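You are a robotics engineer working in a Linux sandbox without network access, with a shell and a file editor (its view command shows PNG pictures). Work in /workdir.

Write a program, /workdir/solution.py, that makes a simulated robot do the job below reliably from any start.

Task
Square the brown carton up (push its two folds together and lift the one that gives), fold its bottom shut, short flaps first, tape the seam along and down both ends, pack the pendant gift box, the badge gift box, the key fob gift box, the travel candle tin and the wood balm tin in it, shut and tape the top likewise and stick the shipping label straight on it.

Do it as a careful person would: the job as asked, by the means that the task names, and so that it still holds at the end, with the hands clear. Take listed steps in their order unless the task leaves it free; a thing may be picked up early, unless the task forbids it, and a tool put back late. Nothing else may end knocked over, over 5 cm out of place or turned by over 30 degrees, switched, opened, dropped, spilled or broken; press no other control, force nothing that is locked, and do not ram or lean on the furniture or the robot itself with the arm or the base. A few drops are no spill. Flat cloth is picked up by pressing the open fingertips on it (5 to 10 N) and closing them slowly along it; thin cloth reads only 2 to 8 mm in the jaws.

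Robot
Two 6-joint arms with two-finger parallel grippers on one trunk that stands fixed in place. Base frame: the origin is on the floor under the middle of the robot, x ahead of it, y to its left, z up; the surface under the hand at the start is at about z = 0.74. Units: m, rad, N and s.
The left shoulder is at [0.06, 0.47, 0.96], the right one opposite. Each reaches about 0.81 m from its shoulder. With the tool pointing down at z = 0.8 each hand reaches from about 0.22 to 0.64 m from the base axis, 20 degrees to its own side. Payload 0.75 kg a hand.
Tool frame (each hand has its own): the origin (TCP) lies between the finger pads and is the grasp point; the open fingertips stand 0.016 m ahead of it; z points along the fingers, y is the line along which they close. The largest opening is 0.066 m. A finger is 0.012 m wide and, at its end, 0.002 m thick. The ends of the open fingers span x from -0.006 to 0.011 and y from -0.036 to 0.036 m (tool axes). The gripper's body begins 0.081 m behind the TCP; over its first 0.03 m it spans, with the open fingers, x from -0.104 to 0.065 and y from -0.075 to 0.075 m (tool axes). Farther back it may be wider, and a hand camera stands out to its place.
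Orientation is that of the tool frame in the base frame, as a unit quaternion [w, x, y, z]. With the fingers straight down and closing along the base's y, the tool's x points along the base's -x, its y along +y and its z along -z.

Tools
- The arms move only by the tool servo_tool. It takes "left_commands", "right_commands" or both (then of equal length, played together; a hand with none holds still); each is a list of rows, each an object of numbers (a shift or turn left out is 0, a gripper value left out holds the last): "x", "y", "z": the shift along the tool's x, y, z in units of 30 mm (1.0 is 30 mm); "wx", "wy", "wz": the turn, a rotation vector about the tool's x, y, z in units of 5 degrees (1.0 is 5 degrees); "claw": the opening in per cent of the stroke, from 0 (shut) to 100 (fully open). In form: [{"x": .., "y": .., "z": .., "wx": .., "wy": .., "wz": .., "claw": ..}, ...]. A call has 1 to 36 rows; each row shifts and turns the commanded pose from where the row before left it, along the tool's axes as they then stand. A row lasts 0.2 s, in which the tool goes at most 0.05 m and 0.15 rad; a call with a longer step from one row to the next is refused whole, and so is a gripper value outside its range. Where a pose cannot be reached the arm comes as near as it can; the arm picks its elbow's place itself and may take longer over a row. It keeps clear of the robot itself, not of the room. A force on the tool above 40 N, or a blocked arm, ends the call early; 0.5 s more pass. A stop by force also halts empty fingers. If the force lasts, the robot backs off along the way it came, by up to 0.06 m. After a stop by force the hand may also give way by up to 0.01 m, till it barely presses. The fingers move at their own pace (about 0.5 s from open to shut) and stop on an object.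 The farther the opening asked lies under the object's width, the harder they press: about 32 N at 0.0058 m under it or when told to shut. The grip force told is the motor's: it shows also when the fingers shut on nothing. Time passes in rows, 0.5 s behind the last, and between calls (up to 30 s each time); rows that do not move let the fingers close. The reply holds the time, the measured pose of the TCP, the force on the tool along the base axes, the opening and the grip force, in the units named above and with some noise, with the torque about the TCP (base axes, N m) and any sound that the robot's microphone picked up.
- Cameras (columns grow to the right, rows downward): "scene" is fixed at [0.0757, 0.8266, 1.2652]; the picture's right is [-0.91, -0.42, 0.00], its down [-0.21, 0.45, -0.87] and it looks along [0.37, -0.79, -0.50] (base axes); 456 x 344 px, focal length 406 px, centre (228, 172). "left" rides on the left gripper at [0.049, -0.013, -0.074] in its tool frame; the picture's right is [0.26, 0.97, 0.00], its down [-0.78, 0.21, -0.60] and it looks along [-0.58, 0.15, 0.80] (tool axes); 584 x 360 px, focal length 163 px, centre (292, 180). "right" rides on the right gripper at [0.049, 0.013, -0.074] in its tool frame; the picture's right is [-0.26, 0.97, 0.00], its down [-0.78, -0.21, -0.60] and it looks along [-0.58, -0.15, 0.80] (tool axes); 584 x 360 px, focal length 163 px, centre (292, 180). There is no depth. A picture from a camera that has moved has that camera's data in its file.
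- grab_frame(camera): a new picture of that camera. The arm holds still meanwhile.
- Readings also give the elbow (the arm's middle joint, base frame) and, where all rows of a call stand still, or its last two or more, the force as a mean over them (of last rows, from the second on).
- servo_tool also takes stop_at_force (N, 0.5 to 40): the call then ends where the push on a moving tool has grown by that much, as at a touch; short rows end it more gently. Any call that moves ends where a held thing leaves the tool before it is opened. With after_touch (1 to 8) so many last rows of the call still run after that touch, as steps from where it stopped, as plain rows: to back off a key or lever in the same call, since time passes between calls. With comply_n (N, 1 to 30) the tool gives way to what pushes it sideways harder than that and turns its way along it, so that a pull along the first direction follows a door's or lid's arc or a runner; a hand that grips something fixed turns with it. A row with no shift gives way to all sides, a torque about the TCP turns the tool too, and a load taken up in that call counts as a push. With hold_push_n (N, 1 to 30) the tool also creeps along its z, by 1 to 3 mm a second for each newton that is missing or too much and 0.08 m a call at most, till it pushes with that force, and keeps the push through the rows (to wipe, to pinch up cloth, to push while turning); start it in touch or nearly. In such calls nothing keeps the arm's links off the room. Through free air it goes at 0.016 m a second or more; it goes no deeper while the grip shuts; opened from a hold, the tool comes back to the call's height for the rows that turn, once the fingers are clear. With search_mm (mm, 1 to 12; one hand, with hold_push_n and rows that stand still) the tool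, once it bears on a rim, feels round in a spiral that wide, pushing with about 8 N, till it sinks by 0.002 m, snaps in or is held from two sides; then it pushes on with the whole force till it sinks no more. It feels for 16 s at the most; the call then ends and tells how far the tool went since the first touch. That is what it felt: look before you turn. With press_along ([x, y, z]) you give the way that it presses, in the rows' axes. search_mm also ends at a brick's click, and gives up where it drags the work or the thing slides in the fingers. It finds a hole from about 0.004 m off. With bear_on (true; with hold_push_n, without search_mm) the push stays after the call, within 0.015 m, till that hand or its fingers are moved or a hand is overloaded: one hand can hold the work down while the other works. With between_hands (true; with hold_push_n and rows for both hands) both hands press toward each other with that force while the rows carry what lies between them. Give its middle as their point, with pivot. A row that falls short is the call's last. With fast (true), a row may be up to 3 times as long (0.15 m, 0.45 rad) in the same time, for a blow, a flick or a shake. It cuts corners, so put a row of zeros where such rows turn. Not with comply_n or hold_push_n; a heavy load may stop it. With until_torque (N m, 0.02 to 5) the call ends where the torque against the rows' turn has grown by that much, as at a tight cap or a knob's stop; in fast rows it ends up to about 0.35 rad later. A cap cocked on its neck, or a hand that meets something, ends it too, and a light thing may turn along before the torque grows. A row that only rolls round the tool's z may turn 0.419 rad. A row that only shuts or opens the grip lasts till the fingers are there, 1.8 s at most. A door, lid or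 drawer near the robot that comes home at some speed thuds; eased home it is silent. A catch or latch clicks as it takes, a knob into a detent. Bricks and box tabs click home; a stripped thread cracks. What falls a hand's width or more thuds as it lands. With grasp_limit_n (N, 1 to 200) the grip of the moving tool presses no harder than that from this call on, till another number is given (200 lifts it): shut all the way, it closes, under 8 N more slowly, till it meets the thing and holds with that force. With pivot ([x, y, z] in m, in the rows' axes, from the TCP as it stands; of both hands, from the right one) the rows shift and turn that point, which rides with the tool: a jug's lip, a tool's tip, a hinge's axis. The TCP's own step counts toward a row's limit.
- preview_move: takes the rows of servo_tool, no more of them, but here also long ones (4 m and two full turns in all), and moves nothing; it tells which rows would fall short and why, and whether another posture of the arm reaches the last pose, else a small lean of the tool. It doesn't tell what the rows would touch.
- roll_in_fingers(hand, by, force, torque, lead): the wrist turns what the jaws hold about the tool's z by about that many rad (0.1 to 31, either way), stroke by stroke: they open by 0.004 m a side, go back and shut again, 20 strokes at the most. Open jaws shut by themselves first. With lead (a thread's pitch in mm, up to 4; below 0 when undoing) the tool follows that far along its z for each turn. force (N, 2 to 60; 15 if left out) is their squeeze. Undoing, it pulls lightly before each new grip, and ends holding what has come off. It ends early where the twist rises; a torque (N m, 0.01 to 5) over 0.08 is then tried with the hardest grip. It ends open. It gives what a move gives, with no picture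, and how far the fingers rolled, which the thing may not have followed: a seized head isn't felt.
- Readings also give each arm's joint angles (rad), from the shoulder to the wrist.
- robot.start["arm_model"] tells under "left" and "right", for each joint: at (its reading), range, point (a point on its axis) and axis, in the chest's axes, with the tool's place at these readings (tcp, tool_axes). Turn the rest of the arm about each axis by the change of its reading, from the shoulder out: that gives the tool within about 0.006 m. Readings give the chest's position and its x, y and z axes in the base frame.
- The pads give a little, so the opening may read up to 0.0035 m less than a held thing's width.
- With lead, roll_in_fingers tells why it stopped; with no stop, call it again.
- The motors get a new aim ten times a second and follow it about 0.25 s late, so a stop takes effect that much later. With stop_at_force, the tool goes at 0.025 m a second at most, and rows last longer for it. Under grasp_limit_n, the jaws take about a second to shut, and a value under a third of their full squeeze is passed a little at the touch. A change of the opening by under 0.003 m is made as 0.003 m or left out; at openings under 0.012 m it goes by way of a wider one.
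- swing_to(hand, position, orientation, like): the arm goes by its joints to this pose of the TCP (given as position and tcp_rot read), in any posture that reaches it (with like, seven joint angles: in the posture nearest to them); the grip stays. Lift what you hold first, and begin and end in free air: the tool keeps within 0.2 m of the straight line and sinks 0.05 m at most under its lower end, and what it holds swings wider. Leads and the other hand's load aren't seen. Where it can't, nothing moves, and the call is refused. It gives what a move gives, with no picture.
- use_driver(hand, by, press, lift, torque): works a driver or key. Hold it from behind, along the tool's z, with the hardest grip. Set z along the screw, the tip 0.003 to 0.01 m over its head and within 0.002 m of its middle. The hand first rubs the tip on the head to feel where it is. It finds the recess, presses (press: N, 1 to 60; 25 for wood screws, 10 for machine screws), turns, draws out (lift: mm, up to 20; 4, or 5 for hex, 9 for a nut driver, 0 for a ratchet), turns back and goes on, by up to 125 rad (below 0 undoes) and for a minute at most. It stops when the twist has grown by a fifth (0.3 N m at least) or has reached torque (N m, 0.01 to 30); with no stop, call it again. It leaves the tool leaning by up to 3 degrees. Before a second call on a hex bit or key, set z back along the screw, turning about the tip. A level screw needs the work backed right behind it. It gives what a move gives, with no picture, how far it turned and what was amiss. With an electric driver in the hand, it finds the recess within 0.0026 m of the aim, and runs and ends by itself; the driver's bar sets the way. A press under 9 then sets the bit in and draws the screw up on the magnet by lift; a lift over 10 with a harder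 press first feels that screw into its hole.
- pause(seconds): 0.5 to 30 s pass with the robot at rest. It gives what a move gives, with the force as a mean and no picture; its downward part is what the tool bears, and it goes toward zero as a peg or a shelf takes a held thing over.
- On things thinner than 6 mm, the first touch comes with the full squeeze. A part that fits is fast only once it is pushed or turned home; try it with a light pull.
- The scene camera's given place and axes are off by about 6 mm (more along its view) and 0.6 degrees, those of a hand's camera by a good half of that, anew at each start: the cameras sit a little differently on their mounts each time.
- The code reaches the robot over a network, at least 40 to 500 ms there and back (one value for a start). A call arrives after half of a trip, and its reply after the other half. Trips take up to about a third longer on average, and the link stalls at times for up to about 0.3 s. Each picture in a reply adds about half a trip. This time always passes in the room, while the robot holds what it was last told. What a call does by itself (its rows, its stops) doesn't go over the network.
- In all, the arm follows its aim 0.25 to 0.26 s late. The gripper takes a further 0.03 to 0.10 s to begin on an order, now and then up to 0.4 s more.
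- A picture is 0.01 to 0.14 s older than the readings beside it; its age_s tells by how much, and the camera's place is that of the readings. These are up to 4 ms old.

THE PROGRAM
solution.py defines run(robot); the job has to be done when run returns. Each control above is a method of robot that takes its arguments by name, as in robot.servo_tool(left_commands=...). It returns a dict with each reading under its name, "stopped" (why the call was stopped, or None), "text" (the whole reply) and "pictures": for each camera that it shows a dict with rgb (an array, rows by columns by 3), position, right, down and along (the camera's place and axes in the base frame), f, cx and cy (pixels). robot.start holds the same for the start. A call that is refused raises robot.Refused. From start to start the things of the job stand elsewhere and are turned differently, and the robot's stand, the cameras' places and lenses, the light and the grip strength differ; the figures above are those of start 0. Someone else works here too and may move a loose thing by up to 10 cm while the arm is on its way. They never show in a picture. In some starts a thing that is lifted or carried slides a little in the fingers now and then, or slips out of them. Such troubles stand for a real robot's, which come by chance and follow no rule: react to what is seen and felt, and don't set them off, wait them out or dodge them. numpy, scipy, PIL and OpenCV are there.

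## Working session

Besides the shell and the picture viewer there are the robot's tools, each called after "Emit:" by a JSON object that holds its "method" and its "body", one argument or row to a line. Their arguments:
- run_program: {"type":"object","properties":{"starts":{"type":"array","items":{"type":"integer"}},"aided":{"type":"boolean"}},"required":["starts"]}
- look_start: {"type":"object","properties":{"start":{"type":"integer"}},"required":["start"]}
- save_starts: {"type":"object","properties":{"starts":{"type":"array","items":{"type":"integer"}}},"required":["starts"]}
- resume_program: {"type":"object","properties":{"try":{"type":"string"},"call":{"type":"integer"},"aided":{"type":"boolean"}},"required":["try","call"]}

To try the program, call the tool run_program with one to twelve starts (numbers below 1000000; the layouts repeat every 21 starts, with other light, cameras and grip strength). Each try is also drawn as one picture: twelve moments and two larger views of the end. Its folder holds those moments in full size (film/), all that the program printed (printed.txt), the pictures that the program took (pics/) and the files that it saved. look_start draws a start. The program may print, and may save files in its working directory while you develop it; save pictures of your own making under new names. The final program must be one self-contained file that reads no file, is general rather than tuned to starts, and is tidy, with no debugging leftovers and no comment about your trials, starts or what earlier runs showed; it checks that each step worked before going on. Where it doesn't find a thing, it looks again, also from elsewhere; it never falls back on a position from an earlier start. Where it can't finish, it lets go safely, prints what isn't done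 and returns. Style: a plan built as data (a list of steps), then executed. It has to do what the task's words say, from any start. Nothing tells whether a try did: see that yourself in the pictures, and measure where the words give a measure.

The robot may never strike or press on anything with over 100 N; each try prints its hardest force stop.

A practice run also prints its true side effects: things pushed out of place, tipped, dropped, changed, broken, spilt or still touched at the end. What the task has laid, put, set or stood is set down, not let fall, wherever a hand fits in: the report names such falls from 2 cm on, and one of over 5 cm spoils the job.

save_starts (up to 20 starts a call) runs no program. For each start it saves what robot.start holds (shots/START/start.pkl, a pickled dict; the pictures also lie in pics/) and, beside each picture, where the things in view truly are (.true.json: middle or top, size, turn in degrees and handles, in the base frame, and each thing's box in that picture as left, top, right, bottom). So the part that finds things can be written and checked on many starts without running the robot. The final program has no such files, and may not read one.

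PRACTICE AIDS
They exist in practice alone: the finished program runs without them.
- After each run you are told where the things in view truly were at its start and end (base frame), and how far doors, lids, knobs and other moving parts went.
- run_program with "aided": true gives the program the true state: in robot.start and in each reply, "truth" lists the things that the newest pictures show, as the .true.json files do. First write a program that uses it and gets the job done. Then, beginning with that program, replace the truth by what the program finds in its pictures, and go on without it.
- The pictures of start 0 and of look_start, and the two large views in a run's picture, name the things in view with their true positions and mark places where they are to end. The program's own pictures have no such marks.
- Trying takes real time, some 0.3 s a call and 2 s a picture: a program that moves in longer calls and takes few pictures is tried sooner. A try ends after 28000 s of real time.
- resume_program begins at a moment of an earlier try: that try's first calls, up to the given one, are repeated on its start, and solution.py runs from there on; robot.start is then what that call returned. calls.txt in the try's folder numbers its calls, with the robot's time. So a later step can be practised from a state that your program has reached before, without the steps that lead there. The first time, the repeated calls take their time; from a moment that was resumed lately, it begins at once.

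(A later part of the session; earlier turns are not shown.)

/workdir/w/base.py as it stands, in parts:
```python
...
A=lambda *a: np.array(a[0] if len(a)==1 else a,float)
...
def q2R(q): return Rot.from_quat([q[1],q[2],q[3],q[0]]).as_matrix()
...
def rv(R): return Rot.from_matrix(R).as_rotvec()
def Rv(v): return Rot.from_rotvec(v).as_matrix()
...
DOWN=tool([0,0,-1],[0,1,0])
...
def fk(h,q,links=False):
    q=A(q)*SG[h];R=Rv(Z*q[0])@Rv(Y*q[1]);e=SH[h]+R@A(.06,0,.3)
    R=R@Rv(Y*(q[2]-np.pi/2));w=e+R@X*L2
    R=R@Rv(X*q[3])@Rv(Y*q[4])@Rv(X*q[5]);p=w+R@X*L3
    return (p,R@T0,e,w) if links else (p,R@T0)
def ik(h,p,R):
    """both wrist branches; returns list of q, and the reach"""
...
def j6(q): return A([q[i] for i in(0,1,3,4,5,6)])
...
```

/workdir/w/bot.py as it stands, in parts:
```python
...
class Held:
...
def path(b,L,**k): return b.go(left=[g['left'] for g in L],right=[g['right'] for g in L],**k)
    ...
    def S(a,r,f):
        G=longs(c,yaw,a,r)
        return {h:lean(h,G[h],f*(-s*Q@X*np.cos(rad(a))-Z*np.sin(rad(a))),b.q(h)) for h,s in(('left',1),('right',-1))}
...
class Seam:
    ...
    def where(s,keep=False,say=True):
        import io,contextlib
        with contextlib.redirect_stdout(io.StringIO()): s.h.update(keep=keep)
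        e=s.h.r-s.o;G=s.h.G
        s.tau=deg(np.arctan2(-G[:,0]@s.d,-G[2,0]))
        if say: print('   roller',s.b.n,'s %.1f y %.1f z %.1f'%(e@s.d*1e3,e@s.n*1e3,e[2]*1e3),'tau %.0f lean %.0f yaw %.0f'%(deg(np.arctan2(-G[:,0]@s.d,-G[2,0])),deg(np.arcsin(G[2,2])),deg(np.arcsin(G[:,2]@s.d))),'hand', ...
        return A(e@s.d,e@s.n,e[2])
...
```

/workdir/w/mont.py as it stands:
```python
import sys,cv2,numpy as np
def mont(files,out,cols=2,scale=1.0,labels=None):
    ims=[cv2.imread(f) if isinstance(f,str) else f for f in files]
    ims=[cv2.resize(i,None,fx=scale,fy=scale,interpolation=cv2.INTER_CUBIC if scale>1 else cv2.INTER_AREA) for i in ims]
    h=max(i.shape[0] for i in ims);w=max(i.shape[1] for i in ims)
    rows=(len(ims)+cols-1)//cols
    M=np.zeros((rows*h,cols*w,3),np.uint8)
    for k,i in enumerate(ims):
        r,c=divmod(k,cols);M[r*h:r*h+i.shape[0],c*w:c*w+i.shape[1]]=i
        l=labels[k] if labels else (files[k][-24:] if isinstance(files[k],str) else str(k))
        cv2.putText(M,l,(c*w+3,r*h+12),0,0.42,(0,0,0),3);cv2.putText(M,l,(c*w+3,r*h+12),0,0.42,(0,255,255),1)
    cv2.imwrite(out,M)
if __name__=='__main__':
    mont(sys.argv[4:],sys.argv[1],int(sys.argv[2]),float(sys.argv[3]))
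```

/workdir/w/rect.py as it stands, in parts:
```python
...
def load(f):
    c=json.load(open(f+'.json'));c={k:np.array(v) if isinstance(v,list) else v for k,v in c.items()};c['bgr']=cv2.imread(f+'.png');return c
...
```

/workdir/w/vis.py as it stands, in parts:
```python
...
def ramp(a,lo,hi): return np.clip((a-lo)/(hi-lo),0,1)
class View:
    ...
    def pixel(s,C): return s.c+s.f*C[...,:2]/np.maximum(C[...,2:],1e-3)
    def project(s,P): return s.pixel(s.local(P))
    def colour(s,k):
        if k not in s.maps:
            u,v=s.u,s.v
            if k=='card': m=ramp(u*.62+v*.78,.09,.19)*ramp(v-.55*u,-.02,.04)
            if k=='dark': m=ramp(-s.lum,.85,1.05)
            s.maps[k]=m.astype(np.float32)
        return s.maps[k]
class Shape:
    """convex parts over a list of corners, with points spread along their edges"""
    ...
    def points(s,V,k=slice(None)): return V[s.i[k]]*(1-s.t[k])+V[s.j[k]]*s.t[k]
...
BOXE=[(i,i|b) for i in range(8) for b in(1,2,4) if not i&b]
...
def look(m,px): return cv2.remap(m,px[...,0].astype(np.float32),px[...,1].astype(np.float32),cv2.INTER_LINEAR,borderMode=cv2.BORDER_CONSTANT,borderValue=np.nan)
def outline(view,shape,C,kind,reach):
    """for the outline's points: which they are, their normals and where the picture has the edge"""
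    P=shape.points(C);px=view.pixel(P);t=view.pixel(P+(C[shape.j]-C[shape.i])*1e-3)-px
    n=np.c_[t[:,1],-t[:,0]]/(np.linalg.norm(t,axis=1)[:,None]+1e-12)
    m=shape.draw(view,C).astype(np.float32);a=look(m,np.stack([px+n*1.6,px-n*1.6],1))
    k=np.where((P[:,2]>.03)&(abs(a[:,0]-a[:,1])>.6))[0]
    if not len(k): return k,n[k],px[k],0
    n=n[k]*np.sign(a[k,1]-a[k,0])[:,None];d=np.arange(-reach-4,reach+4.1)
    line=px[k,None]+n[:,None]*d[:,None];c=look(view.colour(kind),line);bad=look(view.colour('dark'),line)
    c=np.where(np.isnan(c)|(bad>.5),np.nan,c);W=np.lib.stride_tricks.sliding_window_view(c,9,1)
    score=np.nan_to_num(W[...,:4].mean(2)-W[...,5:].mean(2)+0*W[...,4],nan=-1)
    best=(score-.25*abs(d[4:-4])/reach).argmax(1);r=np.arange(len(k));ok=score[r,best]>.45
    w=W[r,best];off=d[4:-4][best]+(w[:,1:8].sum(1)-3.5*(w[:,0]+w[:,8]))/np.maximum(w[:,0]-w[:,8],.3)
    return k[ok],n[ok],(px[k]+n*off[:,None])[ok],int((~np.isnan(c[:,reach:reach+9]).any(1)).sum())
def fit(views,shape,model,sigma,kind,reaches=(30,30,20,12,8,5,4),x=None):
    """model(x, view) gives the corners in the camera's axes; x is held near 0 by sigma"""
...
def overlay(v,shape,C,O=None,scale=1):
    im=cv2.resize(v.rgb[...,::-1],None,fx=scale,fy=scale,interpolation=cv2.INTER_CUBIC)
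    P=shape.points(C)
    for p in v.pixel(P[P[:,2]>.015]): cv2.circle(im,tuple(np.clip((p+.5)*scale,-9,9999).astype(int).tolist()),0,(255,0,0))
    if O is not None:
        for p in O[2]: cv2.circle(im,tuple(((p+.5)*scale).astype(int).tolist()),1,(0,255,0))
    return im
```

```bash
cd /workdir; cat > w/c7.py <<'E'
import sys;sys.path.insert(0,'w')
from base import *
from scipy.optimize import least_squares
np.set_printoptions(suppress=True,linewidth=200,precision=2)
D=pickle.load(open('w/camfit.pkl','rb'))
def grav(h,q):
    def U(q):
        p,R,e,w=fk(h,q,True);return 9.8*(.8*e[2]+.9*w[2]+.9*(w+R@A(-.02,0,.085))[2])
    return A([(U(q+d*1e-5)-U(q))/1e-5 for d in np.eye(6)])
for s,L in D.items():
  st=pickle.load(open(f'shots/{s}/start.pkl','rb'))
  for h in('left','right'):
    M=[l for l in L if l['h']==h]
    p0,R0=A(st[h+'_position']),q2R(st[h+'_tcp_rot'])
    for l in M:
        l['q']=j6(l['last'][h+'_joint angles']);l['g']=grav(h,l['q']);d=l['qc']-l['q0'];l['s']=np.sign(d);l['w']=(abs(d)>.06)*1.
    def E(x):
        o=[]
        for l in M:
            p,R=fk(h,l['qc']);Q=Rv(x[3:6]);qc=ik(h,p0+x[:3]+Q@(p-p0),Q@R)[0][0]
            o.append((l['q']-qc+l['s']*(x[6:12]+x[12:18]*abs(l['g']))-x[18:24]*l['g'])*l['w'])
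        return A(o)
    r=least_squares(lambda x:np.r_[E(x).ravel()/.002,x/A([.02]*3+[.03]*3+[.02]*6+[.002]*12)],np.zeros(24),loss='soft_l1');x=r.x
    print(s,h,'off',x[:3]*1e3,deg(x[3:6]),'start rot',deg(rv(DOWN@R0.T)),'\n    c',x[6:12]*1e3,'mu',x[12:18]*1e3,'b',x[18:]*1e3,'rms',E(x).std(0)*1e3)
    if s==14:
        for l,e in list(zip(M,E(x)))[:8]: print('      ',(l['q']-l['qc'])*1e3,l['qc']-l['q0'],l['g'])
E
python3 w/c7.py
```

```text
14 left off [1.65 0.23 3.52] [-0.2  -0.62  0.02] start rot [-0.46 -0.69  0.11] 
    c [ 1.93  5.03 14.75  3.42  2.53  3.78] mu [-0.    0.96 -1.49  1.1   0.06 -0.33] b [-0.   -2.08 -0.63 -2.38 -1.08  0.66] rms [1.78 1.75 3.07 3.01 3.11 3.19]
       [ 1.1  -1.15  8.29 -4.49 -1.5   6.02] [ 0.77  0.87 -0.83 -0.13  0.01 -1.07] [ -0.   -10.83  -5.26   0.03  -0.07   0.01]
       [  0.25   5.64 -19.3   -8.07  10.19   3.08] [-0.66  0.14  0.09  1.22 -0.11  2.2 ] [  0.   -11.17  -4.86   0.5    0.19   0.01]
       [-3.69 22.86 -9.97  0.82  8.18 -3.12] [ 0.61 -0.44  0.68 -1.16 -0.95  0.43] [ 0.   -8.37 -4.48 -0.15 -0.34 -0.09]
       [ 1.86 -1.76  7.04 -8.81 -5.11  3.16] [-0.32  0.28 -0.81  0.58  1.13 -1.7 ] [  0.   -10.85  -5.39   0.34  -0.11  -0.08]
       [ -0.68   1.81 -10.55  -5.26   2.61   7.01] [ 0.19  0.06  0.08 -0.44 -0.18 -1.4 ] [  0.   -10.96  -5.14   0.21  -0.03  -0.  ]
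       [  0.86  30.3  -11.19  -7.71   7.67  -5.9 ] [-0.02 -0.12  0.32  0.33 -0.48  0.38] [  0.   -10.28  -4.98   0.28  -0.23  -0.01]
       [-6.43 28.33 -8.4  -1.19  4.    4.02] [ 0.13 -0.08  0.15 -0.91 -0.24 -0.94] [ 0.   -9.51 -4.72 -0.08 -0.18  0.03]
       [ -2.18  22.49   3.79 -14.52   5.44  -3.32] [ 0.27  0.   -0.26  0.3   0.65  1.96] [  0.   -10.01  -5.22  -0.15  -0.17   0.04]
14 right off [-0.72 -0.56  9.37] [ 0.9  -0.39  0.04] start rot [ 0.92 -0.46 -0.34] 
    c [ 1.81 -0.46 13.88  4.37  5.36  2.94] mu [-0.    1.49 -1.03  0.67  1.12  0.17] b [-0.   -2.3   0.18 -1.11  1.21  0.45] rms [1.42 1.69 3.08 3.13 2.58 3.54]
       [-4.2  -9.08 18.71  1.85 -2.02 -2.77] [ 0.19  0.99 -0.78  0.95  0.1  -0.04] [  0.   -11.13  -4.96   0.55   0.16  -0.12]
       [ -1.51  25.06  -8.47  21.05   9.56 -19.28] [ 0.41 -0.17  0.15 -0.32 -0.57  0.68] [  0.   -10.74  -5.28   0.22  -0.2   -0.09]
       [-0.11 -4.83  7.   12.58 -7.87 -1.49] [-0.07  0.04 -0.19 -0.55  0.36 -1.96] [  0.   -10.86  -5.32   0.22  -0.12   0.  ]
       [-1.14 12.55  3.78 -1.14  1.03  0.75] [ 0.03 -0.02 -0.01  0.13  0.11 -0.17] [  0.   -10.77  -5.23   0.31  -0.02  -0.02]
       [-0.37 18.24 -7.54  6.93  3.02  4.08] [ 0.3  -0.03  0.25 -0.42 -0.41 -0.43] [  0.   -10.36  -4.97   0.04  -0.09   0.02]
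       [-2.37 17.36 -5.65  1.59  4.72 -0.71] [ 0.11 -0.12  0.16 -0.14 -0.3   2.82] [ 0.   -9.89 -5.19 -0.26 -0.34 -0.03]
       [ 1.17 -8.9  12.07  1.32 -8.14 -0.3 ] [-0.21  0.15 -0.42  0.23  0.43 -3.21] [  0.   -10.77  -5.33   0.07  -0.11   0.03]
       [-2.43 19.07  8.61  4.05 -6.22 -4.27] [ 0.1  -0.03 -0.06 -0.25  0.31  0.32] [  0.   -10.67  -5.25  -0.1    0.02  -0.01]
16 left off [0.86 1.09 2.33] [ 0.15 -0.42 -0.03] start rot [-0.34 -0.8   0.  ] 
    c [ 1.9  -1.17  6.81  3.85  3.94  4.17] mu [ 0.    1.58  0.46 -0.61 -0.28 -0.69] b [-0.   -2.02  0.75 -0.29 -2.01 -0.03] rms [2.05 3.39 5.13 2.72 4.02 3.5 ]
16 right off [-0.41 -1.39  5.5 ] [ 0.46 -0.05 -0.03] start rot [ 0.92 -0.46 -0.23] 
    c [ 1.41  7.49 27.07  3.35  6.22  4.62] mu [ 0.    0.8  -3.23  0.59 -0.21  0.32] b [ 0.   -1.43 -0.18  0.6   3.79  0.69] rms [1.75 2.37 3.9  4.78 3.74 3.86]
7 left off [1.19 0.13 3.44] [ 0.19 -0.67  0.02] start rot [-0.34 -0.92  0.11] 
    c [ 1.18  4.62 14.79  4.82  2.29  2.42] mu [-0.    0.89 -1.69  0.4  -0.38  0.06] b [ 0.   -1.37 -0.39  0.69 -0.77 -0.44] rms [2.33 2.99 4.14 6.3  3.81 6.66]
7 right off [-0.56 -0.86  8.22] [ 0.71 -0.44 -0.08] start rot [ 0.8  -0.46 -0.23] 
    c [1.24 5.25 5.83 4.51 5.38 3.08] mu [0.   0.9  0.77 0.69 0.38 0.01] b [-0.   -1.72 -0.59 -1.14 -0.32  0.12] rms [1.43 3.56 4.46 3.61 2.62 4.18]
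5 left off [0.68 0.57 3.75] [-0.15 -0.4   0.05] start rot [-0.46 -0.69  0.11] 
    c [2.17 5.99 9.75 4.08 4.63 6.15] mu [-0.    0.77 -0.37  0.45 -1.43  0.09] b [ 0.   -2.2   0.43 -0.34 -2.64  0.57] rms [1.8  2.93 4.56 3.28 3.67 4.58]
5 right off [0.34 0.62 9.38] [ 0.96 -0.42  0.05] start rot [ 0.92 -0.46 -0.23] 
    c [ 0.86 -0.79 10.41  4.06  6.63  4.59] mu [-0.    1.56  0.09 -0.14 -1.44  0.12] b [-0.   -1.67 -1.37 -0.09 -0.14 -0.06] rms [1.76 2.99 3.19 3.27 2.58 3.7 ]
```

```bash
cd /workdir; cat > w/c8.py <<'E'
import sys;sys.path.insert(0,'w')
from vis import *
from mont import mont
np.set_printoptions(suppress=True,linewidth=200,precision=4)
ims=[]
for s in (14,5):
  L=pickle.load(open(f'runs/048_start{s}/cal.pkl','rb'))[1]
  for h in('left','right'):
    M=[l for l in L if l['h']==h];I=np.stack([l['r']['pictures'][h]['rgb'] for l in M]);im=np.percentile(I,80,axis=0).astype(np.uint8)
    C=[];
    for l in M:
        v=View(l['r']['pictures'][h],np.zeros(3));p,R=fk(h,j6(l['last'][h+'_joint angles']));C.append(np.r_[R.T@(v.p-p),rv(R.T@v.R)])
    C=A(C);print(s,h,v.f,C.mean(0),C.std(0))
    c=C.mean(0);v.p=c[:3];v.R=Rv(c[3:])
    x0,y0=(150,110) if h=='left' else (170,110)
    im=cv2.resize((255*(im[y0:y0+130,x0:x0+270,::-1]/255)**.6).astype(np.uint8),None,fx=3.4,fy=3.4,interpolation=cv2.INTER_CUBIC)
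    for P in[(x,y,z) for x in(-.006,.006) for y in(-.033,.033) for z in(.016,0,-.016)]:
        cv2.circle(im,tuple(((v.project(A(P))+.5-A(x0,y0))*3.4).astype(int).tolist()),2,(0,0,255) if P[0]>0 else (0,255,0),-1)
    ims.append(im)
mont(ims,'w/a.png',2,1)
E
python3 w/c8.py
```

```text
14 left 162.8 [ 0.0488 -0.013  -0.075  -0.5441 -0.4191  1.2656] [0.0004 0.0005 0.0004 0.0017 0.0018 0.0027]
14 right 162.8 [ 0.0488  0.0133 -0.0749 -0.4487 -0.5841  1.7616] [0.0006 0.0006 0.0006 0.0025 0.003  0.0027]
5 left 162.8 [ 0.0488 -0.013  -0.0749 -0.5443 -0.4188  1.2639] [0.0005 0.0003 0.0003 0.001  0.0011 0.001 ]
5 right 162.8 [ 0.0485  0.0128 -0.0747 -0.4494 -0.5833  1.7595] [0.0006 0.0005 0.0004 0.0015 0.0012 0.0011]
```

View /workdir/w/a.png

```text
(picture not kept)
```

```bash
cd /workdir; python3 - <<'E'
import re
s=open('w/vis.py').read()
s=s.replace("""            if k=='dark': m=ramp(-s.lum,.85,1.05)
            s.maps[k]=m.astype(np.float32)""","""            if k=='dark': m=ramp(np.exp(s.lum),.62,.3) if 0 else np.clip((.62-np.exp(s.lum))/.32,0,1)
            else: m=np.where(s.lum<-.95,np.nan,m)
            s.maps[k]=m.astype(np.float32)""")
s=s.replace("""c=look(view.colour(kind),line);bad=look(view.colour('dark'),line)
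    c=np.where(np.isnan(c)|(bad>.5),np.nan,c);W=""","""c=look(view.colour(kind),line)
    W=""")
open('w/vis.py','w').write(s)
E
cat > w/c9.py <<'E'
import sys;sys.path.insert(0,'w')
from vis import *
from mont import mont
from scipy.optimize import least_squares
np.set_printoptions(suppress=True,linewidth=200,precision=2)
def fingers(a):
    V=[]
    for s in(-1,1):
        for x in(0,1):
            for y in(0,1):
                for z in(0,1):
                    V.append([(a[0],a[1])[x] if z else (a[2],a[3])[x],s*(a[7]+y*(a[4] if z else a[5])),a[6] if z else -.014])
    return A(V)
a0=A(-.0045,.0045,-.006,.011,.001,.012,.016,.033)
def shape(V):
    E=[(i,j) for i,j in BOXE if (i|j)&1];return Shape(V,[np.arange(8),np.arange(8)+8],[E,[(i+8,j+8) for i,j in E]],.0012)
VS=[]
for s in range(21):
    st=pickle.load(open(f'shots/{s}/start.pkl','rb'))
    for h in('left','right'):
        v=View(st['pictures'][h]);p,R=fk(h,j6(st[h+'_joint angles']));v.p=R.T@(v.p-A(st[h+'_position']));v.R=R.T@v.R;v.k=(s,h);VS.append(v)
a=a0.copy()
for it in range(4):
    V=fingers(a);S=shape(V)
    for v in VS:
        model=lambda x,v: (V-v.p-x[:3])@(Rv(x[3:])@v.R)
        v.x,v.n,v.m=fit([v],S,model,[.004]*3+[.004]*3,'dark',(14,14,8,5,4));v.O=fit.O[0];v.rms=np.sqrt(np.mean(fit.r**2))
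    def res(y):
        V=fingers(a0+y[:8]);o=[y[:8]/A([.003]*6+[.0003,.0003])]
        for i,v in enumerate(VS):
            x=y[8+3*i:11+3*i];o+=[((v.pixel(S.points((V-v.p-x)@v.R,v.O[0]))-v.O[2])*v.O[1]).sum(1)*.5,x/.0035]
        return np.concatenate(o)
    y=least_squares(res,np.r_[a-a0,np.concatenate([v.x[:3] for v in VS])],loss='soft_l1',x_scale=.001,max_nfev=8).x;a=a0+y[:8]
    print(a*1e3,y[8:].reshape(-1,3).mean(0)*1e3,y[8:].reshape(-1,3).std(0)*1e3,np.mean([v.rms for v in VS]))
ims=[]
for v in VS:
    if v.k[0] in(14,16,7,5):
        print(v.k,v.x[:3]*1e3,v.n,v.m,v.rms);ims.append(overlay(v,S,(V-v.p-v.x[:3])@(Rv(v.x[3:])@v.R),v.O,2)[220:480,300:880])
mont(ims,'w/a.png',3,1)
E
python3 w/c9.py
```

```text
[-1.92  7.14 -7.2  12.88  0.59 15.19 15.82 33.52] [-1.02  0.62  0.64] [3.53 1.76 3.95] 1.5271845316787132
[-1.7   8.14 -7.15 14.08 -0.09 14.25 15.82 33.54] [-0.27  0.63  0.81] [3.41 1.76 3.62] 0.7609562636641923
[-1.92  8.25 -7.3  14.32 -0.28 13.42 15.81 33.61] [-0.27  0.63  0.84] [3.42 1.77 3.65] 0.6992513779255001
[-1.99  8.28 -7.34 14.31 -0.31 13.39 15.8  33.64] [-0.27  0.63  0.83] [3.41 1.77 3.64] 0.7237686590500105
(5, 'left') [ 0.64 -0.71 -1.16] 144 148 0.6629951398506768
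(5, 'right') [ 2.05  1.04 -2.13] 141 145 0.5108261556424499
(7, 'left') [ 5.97 -3.03 -0.11] 124 145 1.0509986642683524
(7, 'right') [ 1.46  1.68 -0.65] 134 145 0.732831503614641
(14, 'left') [3.04 2.79 1.65] 143 146 0.560306257963352
(14, 'right') [ 6.41 -1.1  -4.21] 141 144 0.7636457966812648
(16, 'left') [1.22 4.97 1.71] 143 146 0.5054708571509953
(16, 'right') [-1.82  0.12  1.95] 134 150 0.7675385570204077
```

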